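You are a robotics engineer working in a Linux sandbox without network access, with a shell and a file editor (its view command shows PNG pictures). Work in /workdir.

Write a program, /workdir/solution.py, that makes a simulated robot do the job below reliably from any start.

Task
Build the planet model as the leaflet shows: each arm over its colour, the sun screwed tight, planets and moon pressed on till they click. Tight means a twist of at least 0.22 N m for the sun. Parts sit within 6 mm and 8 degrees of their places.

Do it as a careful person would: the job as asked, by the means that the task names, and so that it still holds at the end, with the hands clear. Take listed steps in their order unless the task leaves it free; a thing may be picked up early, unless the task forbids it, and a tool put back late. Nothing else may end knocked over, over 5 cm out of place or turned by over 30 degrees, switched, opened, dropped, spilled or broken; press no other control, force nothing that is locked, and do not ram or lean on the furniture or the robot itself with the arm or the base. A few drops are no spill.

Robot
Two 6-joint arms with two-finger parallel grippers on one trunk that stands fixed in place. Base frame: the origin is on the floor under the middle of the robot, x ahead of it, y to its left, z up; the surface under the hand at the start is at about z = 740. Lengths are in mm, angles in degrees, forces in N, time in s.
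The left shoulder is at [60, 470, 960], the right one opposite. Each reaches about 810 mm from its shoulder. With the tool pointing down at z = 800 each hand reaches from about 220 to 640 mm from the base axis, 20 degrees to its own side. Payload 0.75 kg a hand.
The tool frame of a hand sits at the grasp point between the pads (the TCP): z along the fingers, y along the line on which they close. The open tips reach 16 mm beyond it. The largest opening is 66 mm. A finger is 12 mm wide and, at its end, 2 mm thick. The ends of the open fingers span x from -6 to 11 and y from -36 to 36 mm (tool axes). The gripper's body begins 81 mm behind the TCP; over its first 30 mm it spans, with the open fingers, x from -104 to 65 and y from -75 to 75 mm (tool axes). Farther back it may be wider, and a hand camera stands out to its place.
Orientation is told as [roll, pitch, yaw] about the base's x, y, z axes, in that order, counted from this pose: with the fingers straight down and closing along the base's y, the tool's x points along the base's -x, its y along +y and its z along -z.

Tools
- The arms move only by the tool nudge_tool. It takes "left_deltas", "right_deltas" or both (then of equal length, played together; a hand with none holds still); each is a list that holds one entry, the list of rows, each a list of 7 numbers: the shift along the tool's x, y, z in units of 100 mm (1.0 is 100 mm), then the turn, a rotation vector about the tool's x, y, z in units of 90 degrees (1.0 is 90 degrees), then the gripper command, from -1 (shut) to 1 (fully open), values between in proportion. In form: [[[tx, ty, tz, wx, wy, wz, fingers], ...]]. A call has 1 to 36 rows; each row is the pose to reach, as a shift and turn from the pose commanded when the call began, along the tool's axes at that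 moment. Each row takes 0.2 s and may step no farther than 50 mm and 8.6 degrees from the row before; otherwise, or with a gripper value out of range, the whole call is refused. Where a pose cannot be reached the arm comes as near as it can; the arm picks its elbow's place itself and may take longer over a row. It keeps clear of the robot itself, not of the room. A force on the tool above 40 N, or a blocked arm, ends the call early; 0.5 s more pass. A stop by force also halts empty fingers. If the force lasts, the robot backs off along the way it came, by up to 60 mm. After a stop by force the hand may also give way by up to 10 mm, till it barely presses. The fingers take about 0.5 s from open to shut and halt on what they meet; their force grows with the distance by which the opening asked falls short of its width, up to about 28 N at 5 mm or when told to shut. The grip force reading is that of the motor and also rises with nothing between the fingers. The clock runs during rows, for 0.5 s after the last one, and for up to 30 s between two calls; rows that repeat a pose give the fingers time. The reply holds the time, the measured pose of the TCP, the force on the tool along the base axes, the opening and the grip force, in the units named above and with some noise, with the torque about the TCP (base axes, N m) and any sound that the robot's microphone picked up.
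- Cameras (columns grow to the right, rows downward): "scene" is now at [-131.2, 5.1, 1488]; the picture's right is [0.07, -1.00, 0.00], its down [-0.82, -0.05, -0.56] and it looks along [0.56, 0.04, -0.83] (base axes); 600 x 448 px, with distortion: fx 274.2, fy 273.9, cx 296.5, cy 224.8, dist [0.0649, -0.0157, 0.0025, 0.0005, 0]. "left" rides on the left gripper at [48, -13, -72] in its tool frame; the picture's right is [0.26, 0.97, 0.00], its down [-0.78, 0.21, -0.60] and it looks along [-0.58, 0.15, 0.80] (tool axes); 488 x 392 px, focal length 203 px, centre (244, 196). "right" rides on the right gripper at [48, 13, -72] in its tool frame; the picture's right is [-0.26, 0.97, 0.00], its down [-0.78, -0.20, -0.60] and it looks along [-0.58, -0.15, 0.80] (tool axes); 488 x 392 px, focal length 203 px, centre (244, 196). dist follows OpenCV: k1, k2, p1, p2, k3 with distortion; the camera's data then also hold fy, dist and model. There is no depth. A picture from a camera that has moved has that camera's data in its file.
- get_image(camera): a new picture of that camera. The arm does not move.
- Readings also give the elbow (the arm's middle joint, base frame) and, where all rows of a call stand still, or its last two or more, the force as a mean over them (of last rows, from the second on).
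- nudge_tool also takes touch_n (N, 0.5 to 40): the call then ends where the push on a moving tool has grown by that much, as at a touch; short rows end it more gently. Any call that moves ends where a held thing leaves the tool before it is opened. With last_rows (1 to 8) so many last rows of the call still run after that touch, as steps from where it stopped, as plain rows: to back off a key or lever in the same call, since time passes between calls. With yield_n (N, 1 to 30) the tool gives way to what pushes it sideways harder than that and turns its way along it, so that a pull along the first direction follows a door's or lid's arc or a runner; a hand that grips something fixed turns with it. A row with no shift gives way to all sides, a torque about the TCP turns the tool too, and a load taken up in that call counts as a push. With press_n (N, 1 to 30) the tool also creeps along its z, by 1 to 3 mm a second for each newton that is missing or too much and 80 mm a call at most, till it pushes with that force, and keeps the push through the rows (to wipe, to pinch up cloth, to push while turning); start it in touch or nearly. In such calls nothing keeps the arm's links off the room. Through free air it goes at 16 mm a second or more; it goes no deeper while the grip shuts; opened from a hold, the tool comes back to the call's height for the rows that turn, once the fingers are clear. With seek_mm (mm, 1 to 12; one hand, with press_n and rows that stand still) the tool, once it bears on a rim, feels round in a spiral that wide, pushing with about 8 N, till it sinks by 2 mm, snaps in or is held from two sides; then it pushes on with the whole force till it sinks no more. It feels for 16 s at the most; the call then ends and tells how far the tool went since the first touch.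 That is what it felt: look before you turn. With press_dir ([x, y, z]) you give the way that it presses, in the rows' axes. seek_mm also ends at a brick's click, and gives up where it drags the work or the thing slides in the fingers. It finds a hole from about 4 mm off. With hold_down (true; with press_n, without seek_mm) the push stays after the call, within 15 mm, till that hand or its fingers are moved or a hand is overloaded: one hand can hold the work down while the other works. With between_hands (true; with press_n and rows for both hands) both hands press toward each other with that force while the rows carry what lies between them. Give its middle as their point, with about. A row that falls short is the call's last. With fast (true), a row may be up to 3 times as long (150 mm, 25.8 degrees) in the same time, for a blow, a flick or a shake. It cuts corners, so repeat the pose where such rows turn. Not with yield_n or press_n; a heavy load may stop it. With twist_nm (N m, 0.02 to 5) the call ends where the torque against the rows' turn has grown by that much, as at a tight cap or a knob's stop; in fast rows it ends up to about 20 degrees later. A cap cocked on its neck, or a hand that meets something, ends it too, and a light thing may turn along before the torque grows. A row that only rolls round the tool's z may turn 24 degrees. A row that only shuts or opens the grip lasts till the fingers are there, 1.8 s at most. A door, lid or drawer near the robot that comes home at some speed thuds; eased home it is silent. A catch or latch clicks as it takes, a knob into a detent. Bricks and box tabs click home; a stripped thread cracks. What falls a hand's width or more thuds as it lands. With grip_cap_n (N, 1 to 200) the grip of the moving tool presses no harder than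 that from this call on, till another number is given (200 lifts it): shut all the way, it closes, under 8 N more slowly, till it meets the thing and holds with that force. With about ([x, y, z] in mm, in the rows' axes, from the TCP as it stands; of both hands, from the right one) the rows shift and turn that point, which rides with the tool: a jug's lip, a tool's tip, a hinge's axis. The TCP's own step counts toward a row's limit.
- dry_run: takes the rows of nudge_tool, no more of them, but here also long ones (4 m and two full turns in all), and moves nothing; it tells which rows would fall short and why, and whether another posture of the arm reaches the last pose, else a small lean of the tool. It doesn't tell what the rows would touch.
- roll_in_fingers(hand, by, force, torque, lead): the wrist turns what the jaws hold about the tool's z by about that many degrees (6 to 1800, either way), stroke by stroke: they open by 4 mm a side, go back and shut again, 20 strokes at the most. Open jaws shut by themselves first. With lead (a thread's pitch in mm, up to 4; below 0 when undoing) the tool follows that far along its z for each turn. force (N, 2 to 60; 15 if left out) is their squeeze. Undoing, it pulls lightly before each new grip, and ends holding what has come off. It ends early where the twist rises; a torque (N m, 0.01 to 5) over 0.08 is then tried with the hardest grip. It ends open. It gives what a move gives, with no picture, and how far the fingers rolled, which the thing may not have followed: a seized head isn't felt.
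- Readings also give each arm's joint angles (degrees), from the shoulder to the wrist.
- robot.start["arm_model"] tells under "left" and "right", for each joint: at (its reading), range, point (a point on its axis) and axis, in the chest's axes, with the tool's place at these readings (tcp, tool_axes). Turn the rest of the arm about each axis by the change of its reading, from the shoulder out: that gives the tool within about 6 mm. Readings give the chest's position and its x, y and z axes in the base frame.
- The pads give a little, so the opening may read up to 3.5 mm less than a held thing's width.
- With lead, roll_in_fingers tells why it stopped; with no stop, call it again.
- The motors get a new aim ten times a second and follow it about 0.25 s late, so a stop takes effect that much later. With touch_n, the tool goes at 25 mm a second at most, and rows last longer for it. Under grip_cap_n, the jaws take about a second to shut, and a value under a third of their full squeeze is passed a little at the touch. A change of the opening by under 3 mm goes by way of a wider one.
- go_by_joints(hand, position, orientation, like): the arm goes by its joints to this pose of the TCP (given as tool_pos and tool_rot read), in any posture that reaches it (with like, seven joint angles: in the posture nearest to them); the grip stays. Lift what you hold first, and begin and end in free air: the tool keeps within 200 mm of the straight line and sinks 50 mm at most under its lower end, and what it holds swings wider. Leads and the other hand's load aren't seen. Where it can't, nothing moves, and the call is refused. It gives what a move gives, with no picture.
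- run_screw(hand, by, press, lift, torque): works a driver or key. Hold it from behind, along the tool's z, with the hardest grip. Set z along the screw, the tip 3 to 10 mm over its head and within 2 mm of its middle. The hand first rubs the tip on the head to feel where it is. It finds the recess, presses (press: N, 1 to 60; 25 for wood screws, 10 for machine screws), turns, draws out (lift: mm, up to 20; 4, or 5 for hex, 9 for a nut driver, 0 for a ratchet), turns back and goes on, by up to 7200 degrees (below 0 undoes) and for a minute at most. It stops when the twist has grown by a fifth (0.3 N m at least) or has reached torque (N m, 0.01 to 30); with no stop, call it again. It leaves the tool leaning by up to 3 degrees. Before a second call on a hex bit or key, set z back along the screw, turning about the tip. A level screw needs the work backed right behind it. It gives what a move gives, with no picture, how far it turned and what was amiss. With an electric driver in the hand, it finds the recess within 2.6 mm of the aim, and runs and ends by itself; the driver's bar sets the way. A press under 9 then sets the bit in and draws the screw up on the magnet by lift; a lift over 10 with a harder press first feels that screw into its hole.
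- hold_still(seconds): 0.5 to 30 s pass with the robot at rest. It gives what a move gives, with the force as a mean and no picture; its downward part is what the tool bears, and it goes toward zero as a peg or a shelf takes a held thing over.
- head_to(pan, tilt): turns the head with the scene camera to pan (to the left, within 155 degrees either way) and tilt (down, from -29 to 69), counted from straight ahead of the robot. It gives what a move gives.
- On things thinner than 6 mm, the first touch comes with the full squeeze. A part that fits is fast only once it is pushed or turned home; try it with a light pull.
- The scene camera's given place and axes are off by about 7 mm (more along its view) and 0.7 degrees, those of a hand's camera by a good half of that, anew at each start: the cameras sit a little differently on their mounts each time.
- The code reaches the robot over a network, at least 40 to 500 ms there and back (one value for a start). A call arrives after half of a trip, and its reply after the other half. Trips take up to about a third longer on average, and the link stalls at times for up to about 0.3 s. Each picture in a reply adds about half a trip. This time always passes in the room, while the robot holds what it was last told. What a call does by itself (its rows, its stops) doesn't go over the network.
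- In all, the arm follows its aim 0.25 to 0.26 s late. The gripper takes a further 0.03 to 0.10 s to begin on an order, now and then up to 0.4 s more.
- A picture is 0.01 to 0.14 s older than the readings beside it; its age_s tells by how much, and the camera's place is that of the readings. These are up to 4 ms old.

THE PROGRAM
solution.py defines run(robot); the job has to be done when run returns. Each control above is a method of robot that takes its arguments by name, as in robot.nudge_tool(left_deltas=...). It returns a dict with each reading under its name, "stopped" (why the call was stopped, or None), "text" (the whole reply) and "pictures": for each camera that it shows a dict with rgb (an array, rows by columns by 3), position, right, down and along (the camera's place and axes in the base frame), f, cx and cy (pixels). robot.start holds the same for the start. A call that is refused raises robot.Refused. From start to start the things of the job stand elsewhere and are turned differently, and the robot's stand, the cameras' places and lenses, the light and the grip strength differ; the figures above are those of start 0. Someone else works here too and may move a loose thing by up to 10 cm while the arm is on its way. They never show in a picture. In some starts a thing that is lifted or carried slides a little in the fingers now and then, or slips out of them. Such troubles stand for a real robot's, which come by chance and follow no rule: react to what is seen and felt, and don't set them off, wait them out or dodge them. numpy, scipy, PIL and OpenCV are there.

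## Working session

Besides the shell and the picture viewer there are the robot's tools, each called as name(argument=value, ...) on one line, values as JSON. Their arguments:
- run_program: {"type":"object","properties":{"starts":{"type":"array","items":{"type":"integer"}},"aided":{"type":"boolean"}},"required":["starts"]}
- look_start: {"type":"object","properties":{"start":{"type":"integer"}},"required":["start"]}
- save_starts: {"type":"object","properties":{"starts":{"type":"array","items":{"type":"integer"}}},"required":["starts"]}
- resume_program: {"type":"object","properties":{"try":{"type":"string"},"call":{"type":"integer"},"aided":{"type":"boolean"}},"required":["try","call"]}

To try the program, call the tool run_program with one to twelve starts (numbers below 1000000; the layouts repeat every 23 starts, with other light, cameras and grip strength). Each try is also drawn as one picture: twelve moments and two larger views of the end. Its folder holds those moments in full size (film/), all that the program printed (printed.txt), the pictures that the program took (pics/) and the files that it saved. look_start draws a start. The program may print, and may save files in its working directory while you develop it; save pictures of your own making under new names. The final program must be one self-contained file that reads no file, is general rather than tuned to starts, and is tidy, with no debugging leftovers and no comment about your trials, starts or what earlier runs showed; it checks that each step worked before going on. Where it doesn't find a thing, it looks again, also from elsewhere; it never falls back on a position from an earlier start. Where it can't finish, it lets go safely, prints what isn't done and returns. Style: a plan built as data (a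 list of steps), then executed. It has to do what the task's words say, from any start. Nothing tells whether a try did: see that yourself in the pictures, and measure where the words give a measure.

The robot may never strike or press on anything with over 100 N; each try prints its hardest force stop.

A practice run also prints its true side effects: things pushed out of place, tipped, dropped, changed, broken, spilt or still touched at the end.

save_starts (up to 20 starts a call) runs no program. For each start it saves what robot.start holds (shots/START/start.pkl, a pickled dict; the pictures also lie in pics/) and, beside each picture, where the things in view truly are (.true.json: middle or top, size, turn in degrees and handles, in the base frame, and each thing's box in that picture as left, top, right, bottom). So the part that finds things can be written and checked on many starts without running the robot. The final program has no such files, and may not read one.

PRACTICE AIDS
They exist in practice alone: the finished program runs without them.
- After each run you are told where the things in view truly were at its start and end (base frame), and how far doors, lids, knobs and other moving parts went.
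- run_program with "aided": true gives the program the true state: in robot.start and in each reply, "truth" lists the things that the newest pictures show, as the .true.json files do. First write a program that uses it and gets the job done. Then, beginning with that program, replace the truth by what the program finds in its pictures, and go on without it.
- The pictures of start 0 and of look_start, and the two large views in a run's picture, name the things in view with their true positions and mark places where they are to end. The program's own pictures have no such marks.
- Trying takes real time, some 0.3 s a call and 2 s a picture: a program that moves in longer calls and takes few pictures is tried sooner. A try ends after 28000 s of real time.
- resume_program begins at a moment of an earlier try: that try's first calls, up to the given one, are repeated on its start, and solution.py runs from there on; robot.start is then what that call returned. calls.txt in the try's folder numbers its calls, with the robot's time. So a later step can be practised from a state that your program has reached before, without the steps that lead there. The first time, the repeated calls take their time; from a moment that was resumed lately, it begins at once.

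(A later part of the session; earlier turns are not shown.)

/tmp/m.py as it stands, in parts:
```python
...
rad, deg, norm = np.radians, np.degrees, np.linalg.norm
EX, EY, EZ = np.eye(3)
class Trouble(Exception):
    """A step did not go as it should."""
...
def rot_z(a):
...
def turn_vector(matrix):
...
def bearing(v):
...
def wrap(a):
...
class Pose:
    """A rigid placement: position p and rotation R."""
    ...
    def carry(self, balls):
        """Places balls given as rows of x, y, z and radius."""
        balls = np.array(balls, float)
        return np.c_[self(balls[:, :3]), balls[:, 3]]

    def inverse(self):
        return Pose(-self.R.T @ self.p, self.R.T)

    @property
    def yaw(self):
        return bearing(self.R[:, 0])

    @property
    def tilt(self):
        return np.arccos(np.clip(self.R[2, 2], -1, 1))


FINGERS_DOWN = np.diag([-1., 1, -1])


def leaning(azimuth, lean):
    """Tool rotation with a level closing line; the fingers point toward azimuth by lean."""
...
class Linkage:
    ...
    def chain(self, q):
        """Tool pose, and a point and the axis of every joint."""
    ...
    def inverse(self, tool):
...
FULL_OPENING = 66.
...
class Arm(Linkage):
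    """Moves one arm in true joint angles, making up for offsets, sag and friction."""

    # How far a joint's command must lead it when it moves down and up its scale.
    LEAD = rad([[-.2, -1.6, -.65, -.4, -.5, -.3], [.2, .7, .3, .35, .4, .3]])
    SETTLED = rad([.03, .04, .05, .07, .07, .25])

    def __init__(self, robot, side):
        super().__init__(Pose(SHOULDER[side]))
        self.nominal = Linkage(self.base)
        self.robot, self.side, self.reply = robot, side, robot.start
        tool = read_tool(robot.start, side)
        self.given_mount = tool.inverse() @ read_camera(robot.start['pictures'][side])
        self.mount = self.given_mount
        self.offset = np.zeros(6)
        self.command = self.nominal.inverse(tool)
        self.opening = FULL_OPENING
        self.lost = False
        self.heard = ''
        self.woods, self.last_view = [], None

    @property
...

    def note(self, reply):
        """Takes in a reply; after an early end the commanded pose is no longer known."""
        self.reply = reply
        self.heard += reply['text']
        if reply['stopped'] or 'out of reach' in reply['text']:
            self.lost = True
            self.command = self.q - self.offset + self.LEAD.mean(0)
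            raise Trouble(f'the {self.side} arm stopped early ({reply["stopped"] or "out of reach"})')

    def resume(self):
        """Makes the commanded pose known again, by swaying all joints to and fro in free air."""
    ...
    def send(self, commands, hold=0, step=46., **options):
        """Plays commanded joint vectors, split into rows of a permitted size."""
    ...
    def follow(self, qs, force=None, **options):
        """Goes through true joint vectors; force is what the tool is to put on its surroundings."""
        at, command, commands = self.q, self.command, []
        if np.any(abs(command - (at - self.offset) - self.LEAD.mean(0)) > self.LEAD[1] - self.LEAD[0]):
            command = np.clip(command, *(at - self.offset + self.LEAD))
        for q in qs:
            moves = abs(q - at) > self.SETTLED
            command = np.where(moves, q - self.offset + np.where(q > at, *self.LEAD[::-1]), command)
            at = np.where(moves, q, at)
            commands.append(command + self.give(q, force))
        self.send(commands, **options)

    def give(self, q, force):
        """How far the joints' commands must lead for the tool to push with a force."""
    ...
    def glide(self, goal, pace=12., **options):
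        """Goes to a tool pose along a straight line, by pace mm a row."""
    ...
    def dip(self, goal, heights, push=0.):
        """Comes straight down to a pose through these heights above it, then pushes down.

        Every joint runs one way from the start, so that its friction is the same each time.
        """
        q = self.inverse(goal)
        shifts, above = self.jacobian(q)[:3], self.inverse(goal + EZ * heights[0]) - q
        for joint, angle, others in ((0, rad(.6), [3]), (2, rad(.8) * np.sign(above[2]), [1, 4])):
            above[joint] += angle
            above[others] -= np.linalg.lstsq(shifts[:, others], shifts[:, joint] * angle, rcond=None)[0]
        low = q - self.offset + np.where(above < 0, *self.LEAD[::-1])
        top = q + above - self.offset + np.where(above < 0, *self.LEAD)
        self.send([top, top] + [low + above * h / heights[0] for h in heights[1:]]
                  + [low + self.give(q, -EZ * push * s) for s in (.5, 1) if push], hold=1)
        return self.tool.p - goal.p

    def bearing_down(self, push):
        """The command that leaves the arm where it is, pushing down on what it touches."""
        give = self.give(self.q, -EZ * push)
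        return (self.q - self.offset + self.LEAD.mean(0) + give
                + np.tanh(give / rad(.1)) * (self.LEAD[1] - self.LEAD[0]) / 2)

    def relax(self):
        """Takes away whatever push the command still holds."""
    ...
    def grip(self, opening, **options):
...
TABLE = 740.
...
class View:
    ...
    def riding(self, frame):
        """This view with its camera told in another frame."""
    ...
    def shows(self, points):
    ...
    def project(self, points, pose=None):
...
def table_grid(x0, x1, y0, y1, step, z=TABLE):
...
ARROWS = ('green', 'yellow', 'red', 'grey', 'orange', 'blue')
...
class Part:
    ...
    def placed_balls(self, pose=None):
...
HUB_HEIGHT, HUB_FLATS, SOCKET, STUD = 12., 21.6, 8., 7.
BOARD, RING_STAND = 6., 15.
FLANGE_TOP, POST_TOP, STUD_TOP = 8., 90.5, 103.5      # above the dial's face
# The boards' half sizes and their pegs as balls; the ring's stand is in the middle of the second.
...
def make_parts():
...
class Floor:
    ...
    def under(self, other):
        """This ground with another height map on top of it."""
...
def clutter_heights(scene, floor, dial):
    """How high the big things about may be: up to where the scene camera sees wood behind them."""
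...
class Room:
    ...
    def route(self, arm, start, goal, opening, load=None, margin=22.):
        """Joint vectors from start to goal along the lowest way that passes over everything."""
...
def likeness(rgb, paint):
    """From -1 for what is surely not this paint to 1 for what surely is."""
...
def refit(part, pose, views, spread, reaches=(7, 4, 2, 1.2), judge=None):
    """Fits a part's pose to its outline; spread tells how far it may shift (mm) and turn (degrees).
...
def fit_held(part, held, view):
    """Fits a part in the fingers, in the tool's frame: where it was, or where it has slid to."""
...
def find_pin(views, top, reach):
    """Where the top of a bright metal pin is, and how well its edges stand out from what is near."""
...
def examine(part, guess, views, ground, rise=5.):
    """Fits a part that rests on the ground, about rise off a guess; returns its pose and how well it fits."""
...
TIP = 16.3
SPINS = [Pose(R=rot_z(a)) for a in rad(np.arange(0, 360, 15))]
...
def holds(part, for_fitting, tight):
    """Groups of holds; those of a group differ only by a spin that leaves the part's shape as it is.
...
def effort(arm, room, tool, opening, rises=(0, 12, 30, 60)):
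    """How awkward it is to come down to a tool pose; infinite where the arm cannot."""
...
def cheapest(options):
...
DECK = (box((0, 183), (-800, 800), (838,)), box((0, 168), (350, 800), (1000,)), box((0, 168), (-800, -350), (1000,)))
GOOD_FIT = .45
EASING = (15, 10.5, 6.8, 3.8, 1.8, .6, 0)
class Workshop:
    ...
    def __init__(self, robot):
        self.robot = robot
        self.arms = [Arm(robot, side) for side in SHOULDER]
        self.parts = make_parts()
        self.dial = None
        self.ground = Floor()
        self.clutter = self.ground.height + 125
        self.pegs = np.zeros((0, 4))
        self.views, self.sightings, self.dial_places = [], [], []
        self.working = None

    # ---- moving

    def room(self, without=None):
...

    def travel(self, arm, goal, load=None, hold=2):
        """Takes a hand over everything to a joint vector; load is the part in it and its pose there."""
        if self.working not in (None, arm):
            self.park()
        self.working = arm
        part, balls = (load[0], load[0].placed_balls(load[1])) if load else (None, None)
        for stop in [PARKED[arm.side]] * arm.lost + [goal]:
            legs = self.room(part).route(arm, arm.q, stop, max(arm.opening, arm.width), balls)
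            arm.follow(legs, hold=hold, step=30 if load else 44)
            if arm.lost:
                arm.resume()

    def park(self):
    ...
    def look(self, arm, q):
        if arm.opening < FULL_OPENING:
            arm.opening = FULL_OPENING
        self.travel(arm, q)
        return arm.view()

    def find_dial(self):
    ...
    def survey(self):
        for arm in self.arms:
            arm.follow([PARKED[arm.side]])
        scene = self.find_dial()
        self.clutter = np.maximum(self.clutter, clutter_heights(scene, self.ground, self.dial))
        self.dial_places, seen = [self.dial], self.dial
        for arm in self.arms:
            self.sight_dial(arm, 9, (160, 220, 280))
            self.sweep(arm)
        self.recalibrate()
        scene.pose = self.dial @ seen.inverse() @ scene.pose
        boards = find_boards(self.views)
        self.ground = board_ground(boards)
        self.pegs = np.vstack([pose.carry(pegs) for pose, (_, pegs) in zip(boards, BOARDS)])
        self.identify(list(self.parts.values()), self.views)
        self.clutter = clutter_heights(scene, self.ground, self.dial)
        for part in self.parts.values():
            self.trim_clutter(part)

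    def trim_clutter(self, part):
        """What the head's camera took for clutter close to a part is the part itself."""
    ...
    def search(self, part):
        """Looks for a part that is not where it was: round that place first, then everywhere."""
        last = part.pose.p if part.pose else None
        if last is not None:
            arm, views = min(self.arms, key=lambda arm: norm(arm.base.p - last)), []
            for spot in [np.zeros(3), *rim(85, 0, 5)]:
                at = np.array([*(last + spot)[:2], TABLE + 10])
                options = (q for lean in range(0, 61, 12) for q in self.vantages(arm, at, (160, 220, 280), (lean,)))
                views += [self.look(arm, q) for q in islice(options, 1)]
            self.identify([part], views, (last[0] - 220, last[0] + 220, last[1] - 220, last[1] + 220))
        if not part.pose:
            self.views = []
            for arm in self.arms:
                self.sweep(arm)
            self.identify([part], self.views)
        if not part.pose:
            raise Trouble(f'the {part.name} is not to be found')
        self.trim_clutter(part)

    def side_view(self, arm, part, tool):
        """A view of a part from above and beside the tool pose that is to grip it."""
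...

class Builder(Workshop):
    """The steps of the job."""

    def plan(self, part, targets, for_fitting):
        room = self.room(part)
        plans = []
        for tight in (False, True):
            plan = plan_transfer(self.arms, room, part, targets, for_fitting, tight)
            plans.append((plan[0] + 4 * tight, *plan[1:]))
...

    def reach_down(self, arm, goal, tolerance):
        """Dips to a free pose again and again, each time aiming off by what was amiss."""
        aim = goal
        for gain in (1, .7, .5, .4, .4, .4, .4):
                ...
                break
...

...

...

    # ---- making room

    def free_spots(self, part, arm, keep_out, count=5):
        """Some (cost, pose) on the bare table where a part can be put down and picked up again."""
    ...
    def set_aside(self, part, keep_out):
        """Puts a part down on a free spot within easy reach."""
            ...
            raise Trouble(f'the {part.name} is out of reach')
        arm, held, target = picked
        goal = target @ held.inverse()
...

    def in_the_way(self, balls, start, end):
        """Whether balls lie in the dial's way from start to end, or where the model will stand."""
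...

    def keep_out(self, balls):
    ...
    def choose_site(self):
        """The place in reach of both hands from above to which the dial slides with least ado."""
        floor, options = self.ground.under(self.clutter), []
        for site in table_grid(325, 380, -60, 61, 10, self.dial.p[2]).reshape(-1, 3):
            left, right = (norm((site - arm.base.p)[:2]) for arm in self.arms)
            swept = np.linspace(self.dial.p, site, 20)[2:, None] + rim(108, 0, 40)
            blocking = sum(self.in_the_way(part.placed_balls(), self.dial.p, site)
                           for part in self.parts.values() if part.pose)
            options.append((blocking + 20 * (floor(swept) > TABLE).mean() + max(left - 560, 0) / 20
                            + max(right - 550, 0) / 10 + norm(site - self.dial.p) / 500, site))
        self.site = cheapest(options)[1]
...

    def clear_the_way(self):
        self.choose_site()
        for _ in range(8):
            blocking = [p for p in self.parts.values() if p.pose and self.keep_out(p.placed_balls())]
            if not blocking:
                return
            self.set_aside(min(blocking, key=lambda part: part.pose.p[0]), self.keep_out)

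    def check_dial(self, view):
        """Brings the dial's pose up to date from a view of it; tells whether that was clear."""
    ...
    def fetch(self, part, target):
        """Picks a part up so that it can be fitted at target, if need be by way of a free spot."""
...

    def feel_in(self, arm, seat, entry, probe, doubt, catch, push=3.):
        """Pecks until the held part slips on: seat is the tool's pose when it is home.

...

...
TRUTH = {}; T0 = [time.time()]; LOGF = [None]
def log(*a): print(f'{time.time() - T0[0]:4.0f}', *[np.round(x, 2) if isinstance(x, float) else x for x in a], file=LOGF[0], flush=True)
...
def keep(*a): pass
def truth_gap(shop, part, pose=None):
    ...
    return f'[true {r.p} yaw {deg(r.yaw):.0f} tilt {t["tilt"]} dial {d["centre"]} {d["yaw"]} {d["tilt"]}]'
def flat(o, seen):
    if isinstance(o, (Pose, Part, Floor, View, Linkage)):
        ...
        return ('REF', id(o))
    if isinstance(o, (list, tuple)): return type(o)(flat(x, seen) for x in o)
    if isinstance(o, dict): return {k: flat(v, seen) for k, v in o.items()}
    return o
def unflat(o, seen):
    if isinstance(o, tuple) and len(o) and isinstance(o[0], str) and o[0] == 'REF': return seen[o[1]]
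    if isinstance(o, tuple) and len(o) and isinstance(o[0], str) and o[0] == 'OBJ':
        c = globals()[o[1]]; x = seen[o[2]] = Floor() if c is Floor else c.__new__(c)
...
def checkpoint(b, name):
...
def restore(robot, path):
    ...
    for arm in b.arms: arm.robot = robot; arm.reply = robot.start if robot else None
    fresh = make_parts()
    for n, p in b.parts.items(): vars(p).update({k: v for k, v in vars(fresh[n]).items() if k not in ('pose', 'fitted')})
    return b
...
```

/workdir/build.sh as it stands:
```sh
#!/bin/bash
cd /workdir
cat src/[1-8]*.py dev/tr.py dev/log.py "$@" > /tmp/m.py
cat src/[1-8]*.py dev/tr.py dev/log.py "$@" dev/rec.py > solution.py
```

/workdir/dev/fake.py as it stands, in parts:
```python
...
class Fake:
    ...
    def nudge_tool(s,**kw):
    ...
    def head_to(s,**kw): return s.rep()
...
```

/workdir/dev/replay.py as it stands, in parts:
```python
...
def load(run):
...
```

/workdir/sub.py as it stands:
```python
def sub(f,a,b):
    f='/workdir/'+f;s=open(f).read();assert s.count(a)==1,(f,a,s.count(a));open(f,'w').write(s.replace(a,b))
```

```bash
cd /workdir; python3 - <<'E'
from sub import sub
f='src/20_arm.py'
sub(f,'''    # How far a joint's command must lead it when it moves down and up its scale.
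    LEAD = rad([[-.2, -1.6, -.65, -.4, -.5, -.3], [.2, .7, .3, .35, .4, .3]])
''','')
sub(f,'''        self.lost = False
        self.heard = \'\'
''','''        self.lost = False
        self.heard = \'\'
        self.load = self.held = None        # the part in the fingers and its pose in the tool's frame
''')
sub(f,'''    def note(self, reply):''','''    @property
    def twist(self):
        """The torque with which the tool turns things clockwise, seen from above."""
        return self.reply[self.side + '_torque'][2]

    def lead(self, q):
        """How far the joints' commands must lead them when they move down and up their scales."""
        tool, points, _ = self.chain(q)
        lever = norm((.55 * points[3] + .45 * tool.p - self.base.p)[:2]) / 100
        return rad([[-.17, .06 - .37 * lever, -.4, -.15, -.4, -.25], [.12, 1.3 - .16 * lever, .55, .35, .15, .2]])

    def note(self, reply):''')
sub(f,"self.command = self.q - self.offset + self.LEAD.mean(0)\n","self.command = self.bearing_down(0)\n")
sub(f,'''        at, command, commands = self.q, self.command, []
        if np.any(abs(command - (at - self.offset) - self.LEAD.mean(0)) > self.LEAD[1] - self.LEAD[0]):
            command = np.clip(command, *(at - self.offset + self.LEAD))
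        for q in qs:
            moves = abs(q - at) > self.SETTLED
            command = np.where(moves, q - self.offset + np.where(q > at, *self.LEAD[::-1]), command)
''','''        at, commands = self.q, []
        command = np.clip(self.command, *(at - self.offset + self.lead(at)))
        for q in qs:
            moves = abs(q - at) > self.SETTLED
            command = np.where(moves, q - self.offset + np.where(q > at, *self.lead(q)[::-1]), command)
''')
sub(f,"np.where(above < 0, *self.LEAD[::-1])","np.where(above < 0, *self.lead(q)[::-1])")
sub(f,"np.where(above < 0, *self.LEAD)\n","np.where(above < 0, *self.lead(q))\n")
sub(f,'''        give = self.give(self.q, -EZ * push)
        return (self.q - self.offset + self.LEAD.mean(0) + give
                + np.tanh(give / rad(.1)) * (self.LEAD[1] - self.LEAD[0]) / 2)
''','''        give, (down, up) = self.give(self.q, -EZ * push), self.lead(self.q)
        return self.q - self.offset + give + (up + down) / 2 + np.tanh(give / rad(.1)) * (up - down) / 2

    def roll_to(self, angle):
        """Turns the last joint alone, keeping whatever push the command holds."""
        turns = np.linspace(0, angle - self.offset[5] - self.command[5], 2 + int(abs(angle - self.q[5]) / rad(18)))
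        rows = [[0, 0, 0, 0, 0, float(deg(a) / 90), 2 * self.opening / FULL_OPENING - 1] for a in turns[1:]]
        self.command = self.command + np.eye(6)[5] * turns[-1]
        self.note(self.robot.nudge_tool(**{self.side + '_deltas': [rows + rows[-1:]]}))
''')
f='src/70_shop.py'
sub(f,'''    def travel(self, arm, goal, load=None, hold=2):
        """Takes a hand over everything to a joint vector; load is the part in it and its pose there."""
''','''    def travel(self, arm, goal, hold=2):
        """Takes a hand, with what it holds, over everything to a joint vector."""
''')
sub(f,'''        part, balls = (load[0], load[0].placed_balls(load[1])) if load else (None, None)
''','''        balls = arm.load.placed_balls(arm.held) if arm.load else None
''')
sub(f,'''self.room(part).route(''','''self.room(arm.load).route(''')
sub(f,'''step=30 if load else 44)
            if arm.lost:
                arm.resume()
''','''step=30 if arm.load else 44)
            if arm.lost:
                arm.resume()
        arm.lost = abs(arm.q - goal)[:4].max() > rad(2.5)
        if arm.lost:
            raise Trouble(f'the {arm.side} hand did not get where it was sent')
''')
sub(f,'''        if arm.opening < FULL_OPENING:
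            arm.opening = FULL_OPENING
        self.travel(arm, q)
        return arm.view()
''','''        if not arm.load:
            arm.opening = FULL_OPENING
        self.travel(arm, q)
        return self.review(arm.view())

    def review(self, view):
        """Notes the loose parts in whose place a view shows bare wood."""
        for part in self.parts.values():
            if part.pose and not part.fitted and part is not view.arm.load:
                points = part.placed_balls()[part.balls[:, 2] < 8, :3]
                points = points[view.shows(points) & (norm(points - view.pose.p, axis=1) < 330)]
                colours = view.colours(view.project(points)[None])[0] if len(points) else np.zeros((0, 3))
                bare = (likeness(colours, 'wood') > .2) & (likeness(colours, part.paint) < -.8)
                if bare.sum() > .4 * (part.balls[:, 2] < 8).sum() and bare.mean() > .7:
                    log('missed', part.name, truth_gap(self, part))
                    self.missed.add(part)
        return view
''')
sub(f,'''        self.working = None

    # ---- moving''','''        self.working = None
        self.missed = set()

    # ---- moving''')
sub(f,'''        if not part.pose:
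            raise Trouble(f'the {part.name} is not to be found')
        self.trim_clutter(part)
''','''        self.missed.discard(part)
        if not part.pose:
            raise Trouble(f'the {part.name} is not to be found')
        self.trim_clutter(part)

    def find_missed(self):
        for part in [part for part in self.parts.values() if part in self.missed]:
            self.search(part)
''')
sub(f,'''        self.clutter = clutter_heights(scene, self.ground, self.dial)
        for part''','''        self.missed.clear()
        self.clutter = clutter_heights(scene, self.ground, self.dial)
        for part''')
sub('src/40_parts.py',"FLANGE_TOP, POST_TOP, STUD_TOP = 8., 90.5, 103.5      # above the dial's face","FLANGE_TOP, POST_TOP, SUN_SEAT, STUD_TOP = 8., 90.5, 93.5, 103.5      # above the dial's face")
s=open('src/80_build.py').read()
a=s.index('    def reach_down');b=s.index('    # ---- making room')
s=s[:a]+'''    def reach_down(self, arm, goal, tolerance, fix=np.zeros(3)):
        """Dips to a free pose again and again, each time aiming off by what was amiss; returns by how much."""
        for gain in (1, .7, .5, .4, .4, .4, .4):
            miss = arm.dip(goal + fix, EASING) + fix
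            log('   dip', miss @ leaning(bearing(np.cross(goal.R[:, 1], EZ)), 0))
            if np.all(abs(miss @ leaning(bearing(np.cross(goal.R[:, 1], EZ)), 0)) < tolerance):
                return fix - .5 * miss
            fix = fix - gain * miss
        return fix

    def pick(self, part, targets, for_fitting):
        """Looks at a part from close by and takes it; returns the arm and the target for the part.

        Returns nothing if there is no hold that serves one of the targets.
        """
        for _ in range(5):
            self.find_missed()
            if not part.pose:
                self.search(part)
            cost, *plan = self.plan(part, targets, for_fitting)
            if cost > (14 if for_fitting else 99):
                return None
            (arm, hold, target), before = plan, part.pose
            log('plan', part.name, arm.side, round(cost, 1), deg(arm.inverse(before @ hold.tool)).round(), deg(arm.inverse(target @ hold.tool)).round(), 'lean', round(deg(np.arccos(-hold.tool.R[2, 2]))))
            views = self.side_view(arm, part, before @ hold.tool)
            pose, merit = examine(part, before, views, self.ground, 1)
            if merit > .3 and norm(pose.p - before.p) < 9 and not self.missed - {part}:
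                arm.opening = hold.opening
                self.travel(arm, arm.inverse(before @ hold.tool + EZ * 60), hold=0)
                arm.follow([arm.inverse(before @ hold.tool + EZ * 25)], hold=2, step=15)
                pose, merit = examine(part, pose, views + [self.review(arm.view())], self.ground, 1.5)
            log('  seen', pose.p - before.p, deg([pose.yaw, pose.tilt]), round(merit, 2), truth_gap(self, part, pose))
            if merit < GOOD_FIT:
                self.missed.add(part)
                continue
            part.pose = pose
            self.missed.discard(part)
            if self.missed or norm(pose.p - before.p) > 8 or norm(turn_vector(pose.R @ before.R.T)) > .25:
                continue
            self.reach_down(arm, pose @ hold.tool, (2, .6, 1.5) if part.kind == 'planet' else (1.5, 1.5, 1.5))
            arm.load, arm.held = part, arm.tool.inverse() @ pose
            arm.grip(0)
            log('  grip', arm.width, arm.held.p)
            if -4.5 < arm.width - hold.width < 2:
                arm.held.p[1] = 0
                arm.glide(arm.tool + EZ * 14, 4)
                arm.glide(arm.tool + EZ * 36, hold=2)
                self.check_hold(arm)
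                return arm, target
            self.let_go(arm)
        raise Trouble(f'the {part.name} could not be picked up')

    def check_hold(self, arm):
        """Sees where the part sits in the fingers; returns the picture."""
        view, part = arm.view(), arm.load
        if arm.width < 2 * part.radius - 6:
            raise Trouble(f'the {part.name} slipped out of the fingers')
        seen, merit = fit_held(part, arm.held, view.riding(view.tool))
        log('  held', seen.p - arm.held.p, deg(turn_vector(seen.R @ arm.held.R.T)), round(merit, 2), truth_held(self, arm, seen))
        keep(view, part, seen, arm.held)
        if merit > .3:
            arm.held = seen
        return view

    def let_go(self, arm, rise=50):
        arm.relax()
        arm.load = None
        arm.grip(arm.width + 9)
        arm.glide(arm.tool + EZ * 12, 4)
        arm.glide(arm.tool + EZ * (rise - 12), hold=2)

'''+s[b:]
a=s.index('        arm, held, target = picked');b=s.index('    def in_the_way')
s=s[:a]+'''        self.put_down(*picked)

    def put_down(self, arm, target):
        self.travel(arm, arm.inverse(target @ arm.held.inverse() + EZ * 50))
        self.check_hold(arm)
        goal = target @ arm.held.inverse()
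        arm.glide(goal + EZ * 22)
        fix = self.reach_down(arm, goal + EZ * 8, (6, 6, 9))
        miss = arm.dip(goal + fix - EZ * 1.5, (15, 10, 6, 4, 2.5, 1, 0), 2)
        log('  down', miss + fix, arm.force)
        arm.load.pose = arm.tool @ arm.held
        self.let_go(arm)

'''+s[b:]
s=s.replace('''            options.append((blocking + 20 * (floor(swept) > TABLE).mean() + max(left - 560, 0) / 20
''','''            options.append((blocking + 20 * (floor(swept) > TABLE).mean() + max(nearest - site[0], 0) / 2
                            + max(left - 560, 0) / 20
''').replace('''        floor, options = self.ground.under(self.clutter), []
''','''        floor, options = self.ground.under(self.clutter), []
        nearest = DECK[0][:, 0].max() + 22 - min(
            np.cos(self.dial.yaw + k * np.pi / 3) * self.parts[name + ' arm'].pins[-1][0]
            for k, name in enumerate(ARROWS))
''').replace('''        for _ in range(8):
            blocking = [p for p in self.parts.values() if p.pose and self.keep_out(p.placed_balls())]
            if not blocking:
                return
            self.set_aside(min(blocking, key=lambda part: part.pose.p[0]), self.keep_out)
''','''        for _ in range(10):
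            self.find_missed()
            blocking = [p for p in self.parts.values() if p.pose and self.keep_out(p.placed_balls())]
            if not blocking:
                return
            self.set_aside(min(blocking, key=lambda part: part.pose.p[0]), self.keep_out)
        raise Trouble("parts still lie in the dial's way")
''')
a=s.index('    def feel_in')
s=s[:a]+'''    def hover(self, arm, place, height):
        """Brings the held part over a place on the dial; returns a picture from there."""
        self.travel(arm, arm.inverse(self.dial @ place @ arm.held.inverse() + EZ * height))
        view = self.check_hold(arm)
        self.check_dial(view)
        return view

    def feel_in(self, arm, place, entry, probe, sink, push):
        """Pecks until the held part slips on; place is its pose when it is home.

        A part that misses stops entry above its place.  A peck goes probe deeper than that,
        and the part is on when it sinks by more than sink.
        """
        grid = table_grid(-5, 5.1, -5, 5.1, .25, 0)
        belief = np.exp(-(norm(grid, axis=2) / 1.2) ** 2 / 2)
        heights = [probe + 12, probe + 7, probe + 4, *np.arange(probe + 2, 0, -1.2), 0]
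        fix = self.reach_down(arm, place @ arm.held.inverse() + EZ * (entry + 10), (9, 9, 9))
        for _ in range(14):
            aim = grid.reshape(-1, 3)[cv2.GaussianBlur(belief, (0, 0), 3.5).argmax()]
            top = place @ arm.held.inverse() + aim + EZ * entry
            fix = self.reach_down(arm, top + EZ * 4, (1, 1, 2), fix)
            arm.dip(top + fix - EZ * probe, heights, push)
            log('   peck', aim[:2], arm.tool.p - top.p, arm.force, 'snap' in arm.heard, truth_held(self, arm, arm.held))
            if top.p[2] - arm.tool.p[2] > sink or 'snap' in arm.heard:
                arm.load.pose = arm.tool @ arm.held
                return
            belief *= 1 - .8 * np.exp(-(norm(grid - aim, axis=2) / .9) ** 4)
            arm.glide(top + EZ * 14, 6, hold=2)
            self.check_hold(arm)
        raise Trouble(f'the {arm.load.name} does not go on')

    def thread_on(self, name, level, colour=None):
        """Slides an arm or the collar down the post, to its level in the stack."""
        part, turned = self.parts[name], ARROWS.index(colour) * np.pi / 3 if colour else 0
        arm, target = self.fetch(part, self.dial @ Pose(EZ * (FLANGE_TOP + HUB_HEIGHT * level), rot_z(turned)))
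        place = self.dial.inverse() @ target
        entry = POST_TOP - place.p[2]
        self.hover(arm, place, entry + 40)
        self.feel_in(arm, self.dial @ place, entry, min(entry, 9), 3.5, 3)
        seat = self.dial @ place @ arm.held.inverse()
        seat = seat + (arm.tool.p - seat.p) * [1, 1, 0]
        arm.glide(seat - EZ, 5, force=-EZ * 4, hold=1)
        log('  seat', arm.tool.p - seat.p, arm.force, arm.width)
        part.pose, part.fitted = self.dial @ place, True
        self.let_go(arm, entry + 45)
        self.inspect(arm, part)

    def inspect(self, arm, part):
        view = arm.view()
        pose, merit = refit(part, part.pose, [view], [.5, .5, 4, .3, .3, 2] if part.kind != 'ring' else [1, 1, 3, 6, 6, 0])
        log('  after', pose.p - part.pose.p, deg(turn_vector(pose.R @ part.pose.R.T)), round(merit, 2), truth_gap(self, part))

    def stroke(self, arm, start, end, idle):
        """Turns the gripped sun from one roll to another, in steps that grow shorter as it binds.

        Returns how far it went and the torque beyond the idle one.
        """
        angle, torque = start, 0
        while angle < end - rad(2) and torque < TIGHT:
            angle = min(angle + rad(5 if torque > .1 else 18), end)
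            arm.roll_to(angle)
            torque = arm.twist - idle
            log('     twist', round(deg(angle)), torque)
        return angle - start, torque

    def screw_on(self, name):
        """Sets the sun on the post's thread and turns it, stroke by stroke, until it is tight."""
        part = self.parts[name]
        arm, _ = self.fetch(part, self.dial + EZ * (SUN_SEAT + part.foot))
        upright = leaning(bearing(self.dial.p - arm.base.p), 0) @ rot_z(-STROKE)
        place = self.dial.inverse() @ Pose(self.dial.p + EZ * (SUN_SEAT + part.foot),
                                           rot_z((Pose(R=upright) @ arm.held).yaw))
        self.hover(arm, place, 45)
        self.feel_in(arm, self.dial @ place, STUD_TOP - SUN_SEAT, 6, 2.2, 3)
        part.pose, part.fitted = self.dial @ place, True
        turned, idles, fix = 0, [], np.zeros(3)
        for _ in range(16):
            arm.send([arm.bearing_down(8)])
            start = arm.q[5]
            if turned < FREE_RUN:
                arm.roll_to(STROKE)
                idles.append(arm.twist)
                angle, torque = STROKE - start, arm.twist - np.median(idles)
            else:
                angle, torque = self.stroke(arm, start, STROKE, np.median(idles))
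            turned += angle
            log('  stroke', round(deg(turned)), arm.twist, arm.tool.p - part.pose.p, arm.width, truth_gap(self, part))
            if torque >= TIGHT:
                self.let_go(arm, 70)
                self.inspect(arm, part)
                return
            arm.relax()
            arm.grip(62)
            goal = Pose(part.pose.p + EZ * (TIP - 9 + max(THREAD - turned / (2 * np.pi), 0)), upright)
            arm.follow([arm.inverse(goal + EZ * 15)])
            fix = self.reach_down(arm, goal, (1.5, 1.5, 3), fix)
            arm.grip(0)
        raise Trouble('the sun does not get tight')

    def press_on(self, name, colour, pin=0):
        """Sets a planet on its pin and presses it till it snaps."""
        part, carrier = self.parts[name], self.parts[colour + ' arm']
        x, height = carrier.pins[pin]
        arm, target = self.fetch(part, carrier.pose @ Pose([x, 0, height - STUD + part.foot]))
        place = self.dial.inverse() @ target
        views = [self.hover(arm, place, 60), self.hover(arm, place, 32)]
        top, clear = find_pin(views, carrier.pose([x, 0, height - .4]), 3 + x / 30)
        log('  pin', (top - carrier.pose([x, 0, height - .4])) @ carrier.pose.R, clear, truth_pin(self, carrier, x, top))
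        place = self.dial @ place
        if clear > .3:
            place = Pose(top + EZ * (part.foot - STUD), place.R)
        arm.heard = ''
        self.feel_in(arm, place, STUD, 5.5, 3, 1)
        for push in (3, 6, 0, 5, 8, 0, 6, 10, 0, 12):
            if 'snap' in arm.heard:
                break
            if push:
                arm.send([arm.bearing_down(push)], hold=1)
            else:
                arm.relax()
                arm.grip(arm.width + 8)
                arm.grip(0)
            log('   push', push, (arm.tool @ arm.held).p - place.p, arm.force, arm.width, truth_held(self, arm, arm.held))
        if 'snap' not in arm.heard:
            raise Trouble(f'the {name} does not snap on')
        part.pose, part.fitted = place, True
        self.let_go(arm)
        self.inspect(arm, part)

    def lay_on(self, name, planet):
        """Lowers the ring over its planet, onto the ledge."""
        part, planet = self.parts[name], self.parts[planet]
        arm, target = self.fetch(part, Pose(planet.pose.p))
        place = self.dial.inverse() @ target
        views = [self.hover(arm, place, 70), self.hover(arm, place, 40)]
        pose, merit = refit(planet, planet.pose, views, [3, 3, .5, 0, 0, 0])
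        log('  planet', pose.p - planet.pose.p, merit, truth_gap(self, planet, pose))
        if merit > .3:
            planet.pose = pose
        place = Pose(planet.pose.p, (self.dial @ place).R)
        seat = place @ arm.held.inverse()
        fix = self.reach_down(arm, seat + EZ * 20, (1.2, 1.2, 2))
        arm.dip(seat + fix + EZ, (30, 24, 18, 14, 11, 8, 6, 4, 2, 1, 0))
        log('  ring', arm.tool.p - seat.p, arm.force, truth_held(self, arm, arm.held))
        part.pose, part.fitted = place, True
        self.let_go(arm, 70)
        self.inspect(arm, part)

    # ---- when something goes wrong

    def recover(self):
        """Puts down what the working hand still holds and takes the hand clear."""
        arm = self.working
        if arm is None:
            return
        part = arm.load
        if part and not part.fitted and arm.width > 2 * part.radius - 6:
            arm.glide(arm.tool + EZ * 100, 8, hold=2)
            self.check_hold(arm)
            part.pose = arm.tool @ arm.held
            room = self.room(part)
            cost, *spot = cheapest((price + effort(arm, room, pose @ spin @ arm.held.inverse(), arm.width + 10), pose @ spin)
                                   for price, pose in self.free_spots(part, arm, self.keep_out)
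                                   for spin in (SPINS[:1] if part.kind == 'arm' else SPINS))
            self.put_down(arm, *spot)
            return
        if part and not part.fitted:
            part.pose = Pose([*arm.tool.p[:2], TABLE + part.foot])
            self.missed.add(part)
        self.let_go(arm)
'''
s=s.replace('''class Builder(Workshop):''','''STROKE, FREE_RUN = rad(120), rad(1400)      # half a stroke of the wrist; what the sun surely turns freely
THREAD, TIGHT = 5.5, .33                    # the sun's way down its thread; the torque to end with


class Builder(Workshop):''')
open('src/80_build.py','w').write(s)
open('src/90_plan.py','w').write('''

# ------------------------------------------------------------------ the plan

PLAN = [
    ('find the dial and the parts', Builder.survey, ()),
    ("clear the dial's way", Builder.clear_the_way, ()),
    ('slide the dial within reach', Builder.slide_dial, ()),
    *((f'put on the {colour} arm', Builder.thread_on, (colour + ' arm', level, colour))
      for level, colour in enumerate(('yellow', 'orange', 'red', 'blue', 'green', 'grey'))),
    ('put on the brass collar', Builder.thread_on, ('brass collar', 6)),
    ('screw the sun tight', Builder.screw_on, ('sun',)),
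    ('press on the green planet', Builder.press_on, ('green planet', 'green')),
    ('press on the grey planet', Builder.press_on, ('grey planet', 'grey')),
    ('press on the moon', Builder.press_on, ('white moon', 'blue', 1)),
    ('press on the blue planet', Builder.press_on, ('blue planet', 'blue')),
    ('press on the yellow planet', Builder.press_on, ('yellow planet', 'yellow')),
    ('press on the orange planet', Builder.press_on, ('orange planet', 'orange')),
    ('press on the red planet', Builder.press_on, ('red planet', 'red')),
    ('lay the ring on the yellow planet', Builder.lay_on, ('planet ring', 'yellow planet')),
    ('take the hands clear', Builder.park, ()),
]
ATTEMPTS = 4


def carry_out(builder, words, action, arguments):
    """Tries a step until it has worked; tells whether it has."""
    for _ in range(ATTEMPTS):
        try:
            action(builder, *arguments)
            return True
        except (Trouble, builder.robot.Refused) as trouble:
            print(f'While trying to {words}: {trouble}.')
            log('TROUBLE', trouble, 'call', builder.robot.n)
        for _ in range(ATTEMPTS):
            try:
                builder.recover()
                break
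            except (Trouble, builder.robot.Refused) as trouble:
                print(f'While recovering: {trouble}.')
                log('TROUBLE', trouble, 'call', builder.robot.n)
    return False


def run(robot, builder=None, first=0):
    builder = builder or Builder(robot)
    for k, step in list(enumerate(PLAN))[first:]:
        if not carry_out(builder, *step):
            print('Not done: ' + '; '.join(words for words, _, _ in PLAN[k:-1]) + '.')
            carry_out(builder, *PLAN[-1])
            return
        checkpoint(builder, f'step {k}')
    print('The planet model is built.')
''')
sub('dev/log.py','def flat(o, seen):','''def truth_held(shop, arm, held):
    t = TRUTH.get(arm.load.name)
    return truth_gap(shop, arm.load, arm.tool @ held) + f' mine {deg((arm.tool @ held).tilt):.0f}' if t else ''
def truth_pin(shop, carrier, x, top):
    t = TRUTH.get(carrier.name); d = TRUTH.get('star dial')
    return f'[yaw {deg(wrap(rad(t["yaw"]) - bearing(top - shop.dial.p))):.1f}]' if t and d else ''
def flat(o, seen):''')
sub('dev/log.py',"    if isinstance(o, (list, tuple)): return type(o)(flat(x, seen) for x in o)","    if isinstance(o, set): return ('SET', [flat(x, seen) for x in o])\n    if isinstance(o, (list, tuple)): return type(o)(flat(x, seen) for x in o)")
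sub('dev/log.py',"def unflat(o, seen):\n","def unflat(o, seen):\n    if isinstance(o, tuple) and len(o) and isinstance(o[0], str) and o[0] == 'SET': return {unflat(x, seen) for x in o[1]}\n")
sub('dev/log.py',"    fresh = make_parts()\n","    for k, v in vars(Builder(type('R', (), {'start': START[0]}))).items() if robot else (): vars(b).setdefault(k, v)\n    for arm in b.arms: vars(arm).setdefault('load', None)\n    fresh = make_parts()\n")
sub('dev/log.py',"vars(Builder(type('R', (), {'start': START[0]}))).items() if robot else ()","dict(missed=set()).items()")
E
sed -i 's/src\/\[1-8\]\*.py dev\/tr.py dev\/log.py/src\/[1-9]*.py dev\/tr.py dev\/log.py/' build.sh; cat > dev/t_r.py <<'E'

_plan = run
def run(robot):
    b = restore(robot, '/workdir/runs/023_start25/ck_70.pkl')
    for a in b.arms: a.lost = True
    robot.head_to(pan=0, tilt=55)
    _plan(robot, b, 11)
E
./build.sh dev/t_r.py; python3 dev/lint.py /tmp/m.py | grep -v "unused local"; grep -n "LEAD\|held_pose" src/*.py
```

```text
unused globals ['EX', '_', 'field', 'heard', 'truth_now']
unused methods []
```

resume_program(try="023_start25", call=549, aided=true)

```text
start 25: the program ran to its end; ended at 1110 s after 8 calls; force stops 0; side effects: none; picture: runs/027_start25/film.png
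truly, at the start (base frame, mm): star dial middle [567.0, 46.0, 802.0], turned -88.0 degrees; yellow arm middle [513.0, 370.0, 799.0], turned 0.0 degrees; orange arm middle [314.0, -14.0, 785.0], turned -68.0 degrees; red arm middle [501.0, 233.0, 791.0], turned -36.0 degrees; blue arm middle [352.0, 307.0, 780.0], turned -130.0 degrees; green arm middle [466.0, 410.0, 778.0], turned 0.0 degrees; grey arm middle [611.0, 290.0, 774.0], turned -121.0 degrees; planet ring middle [517.0, -266.0, 757.0], turned -91.0 degrees; brass collar middle [416.0, 474.0, 747.0], turned 147.0 degrees; yellow planet middle [320.0, -222.0, 761.0], turned 102.0 degrees; orange planet middle [403.0, -340.0, 770.0], turned 99.0 degrees; red planet middle [609.0, -100.0, 752.0], turned -154.0 degrees; blue planet middle [617.0, -224.0, 760.0], turned 2.0 degrees; white moon middle [444.0, -96.0, 750.0], turned -16.0 degrees; green planet middle [436.0, -58.0, 754.0], turned 89.0 degrees; grey planet middle [517.0, -83.0, 751.0], turned 109.0 degrees
truly, at the end (base frame, mm): star dial middle [323.0, 15.0, 802.0], turned -87.0 degrees; yellow arm middle [392.0, -20.0, 821.0], turned -27.0 degrees; orange arm middle [267.0, 43.0, 825.0], turned 153.0 degrees; red arm middle [365.0, 43.0, 837.0], turned 33.0 degrees; blue arm middle [278.0, -13.0, 844.0], turned -148.0 degrees; green arm middle [324.0, -16.0, 848.0], turned -88.0 degrees; grey arm middle [323.0, 37.0, 855.0], turned 91.0 degrees; planet ring middle [517.0, -266.0, 757.0], turned -91.0 degrees; brass collar middle [323.0, 15.0, 847.0], turned 139.0 degrees; yellow planet middle [320.0, -222.0, 761.0], turned 102.0 degrees; orange planet middle [403.0, -340.0, 770.0], turned 99.0 degrees; red planet middle [609.0, -100.0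, 752.0], turned -154.0 degrees; white moon middle [444.0, -96.0, 750.0], turned -16.0 degrees; green planet middle [370.0, -121.0, 754.0], turned -13.0 degrees; grey planet middle [517.0, -83.0, 751.0], turned 109.0 degrees; sun middle [323.0, 15.0, 887.0], turned -157.0 degrees
EXC TypeError("can't multiply sequence by non-int of type 'numpy.bool'")
```

```bash
cd /workdir; tail -12 runs/027_start25/log.txt | cut -c1-200; python3 - <<'E'
from sub import sub
sub('src/70_shop.py',"arm.lost = abs(arm.q - goal)[:4].max() > rad(2.5)","arm.lost = bool(abs(arm.q - goal)[:4].max() > rad(2.5))")
E
./build.sh dev/t_r.py; python3 dev/lint.py /tmp/m.py | grep -v "unused local"
```

```text
    arm, target = self.fetch(part, carrier.pose @ Pose([x, 0, height - STUD + part.foot]))
                  ~~~~~~~~~~^^^^^^^^^^^^^^^^^^^^^^^^^^^^^^^^^^^^^^^^^^^^^^^^^^^^^^^^^^^^^^
  File "solution.py", line 1622, in fetch
    picked = self.pick(part, lambda arm: [(0, target)], True)
  File "solution.py", line 1434, in pick
    self.travel(arm, arm.inverse(before @ hold.tool + EZ * 60), hold=0)
    ~~~~~~~~~~~^^^^^^^^^^^^^^^^^^^^^^^^^^^^^^^^^^^^^^^^^^^^^^^^^^^^^^^^
  File "solution.py", line 1222, in travel
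    for stop in [PARKED[arm.side]] * arm.lost + [goal]:
                ~~~~~~~~~~~~~~~~~~~^~~~~~~~~~
TypeError: can't multiply sequence by non-int of type 'numpy.bool'
  10 real 10 {'head_to': 1, 'nudge_tool': 7, 'get_image': 1} calls 8
unused globals ['EX', '_', 'field', 'heard', 'truth_now']
unused methods []
```

resume_program(try="023_start25", call=549, aided=true)

```text
start 25: the program ran to its end; ended at 1592 s after 285 calls; force stops 0; side effects: none; picture: runs/028_start25/film.png
truly, at the start (base frame, mm): star dial middle [567.0, 46.0, 802.0], turned -88.0 degrees; yellow arm middle [513.0, 370.0, 799.0], turned 0.0 degrees; orange arm middle [314.0, -14.0, 785.0], turned -68.0 degrees; red arm middle [501.0, 233.0, 791.0], turned -36.0 degrees; blue arm middle [352.0, 307.0, 780.0], turned -130.0 degrees; green arm middle [466.0, 410.0, 778.0], turned 0.0 degrees; grey arm middle [611.0, 290.0, 774.0], turned -121.0 degrees; planet ring middle [517.0, -266.0, 757.0], turned -91.0 degrees; brass collar middle [416.0, 474.0, 747.0], turned 147.0 degrees; yellow planet middle [320.0, -222.0, 761.0], turned 102.0 degrees; orange planet middle [403.0, -340.0, 770.0], turned 99.0 degrees; red planet middle [609.0, -100.0, 752.0], turned -154.0 degrees; blue planet middle [617.0, -224.0, 760.0], turned 2.0 degrees; white moon middle [444.0, -96.0, 750.0], turned -16.0 degrees; green planet middle [436.0, -58.0, 754.0], turned 89.0 degrees; grey planet middle [517.0, -83.0, 751.0], turned 109.0 degrees
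truly, at the end (base frame, mm): star dial middle [323.0, 13.0, 802.0], turned -87.0 degrees; yellow arm middle [392.0, -22.0, 821.0], turned -27.0 degrees; orange arm middle [267.0, 42.0, 825.0], turned 153.0 degrees; red arm middle [365.0, 41.0, 837.0], turned 33.0 degrees; blue arm middle [278.0, -15.0, 844.0], turned -148.0 degrees; green arm middle [324.0, -18.0, 848.0], turned -88.0 degrees; grey arm middle [323.0, 35.0, 855.0], turned 91.0 degrees; planet ring middle [466.0, -60.0, 894.0], turned -61.0 degrees; brass collar middle [323.0, 13.0, 847.0], turned 139.0 degrees; yellow planet middle [465.0, -59.0, 888.0], turned 165.0 degrees; orange planet middle [207.0, 72.0, 888.0], turned -153.0 degrees; red planet middle [412.0, 71.0, 888.0], turned -135.0 degrees; blue planet middle [251.0, -32.0, 888.0], turned 65.0 degrees; white moon middle [229.0, -46.0, 888.0], turned -14.0 degrees; green planet middle [325.0, -53.0, 888.0], turned -28.0 degrees; grey planet middle [322.0, 63.0, 887.0], turned 98.0 degrees
While trying to press on the grey planet: the right hand did not get where it was sent.
The planet model is built.
```

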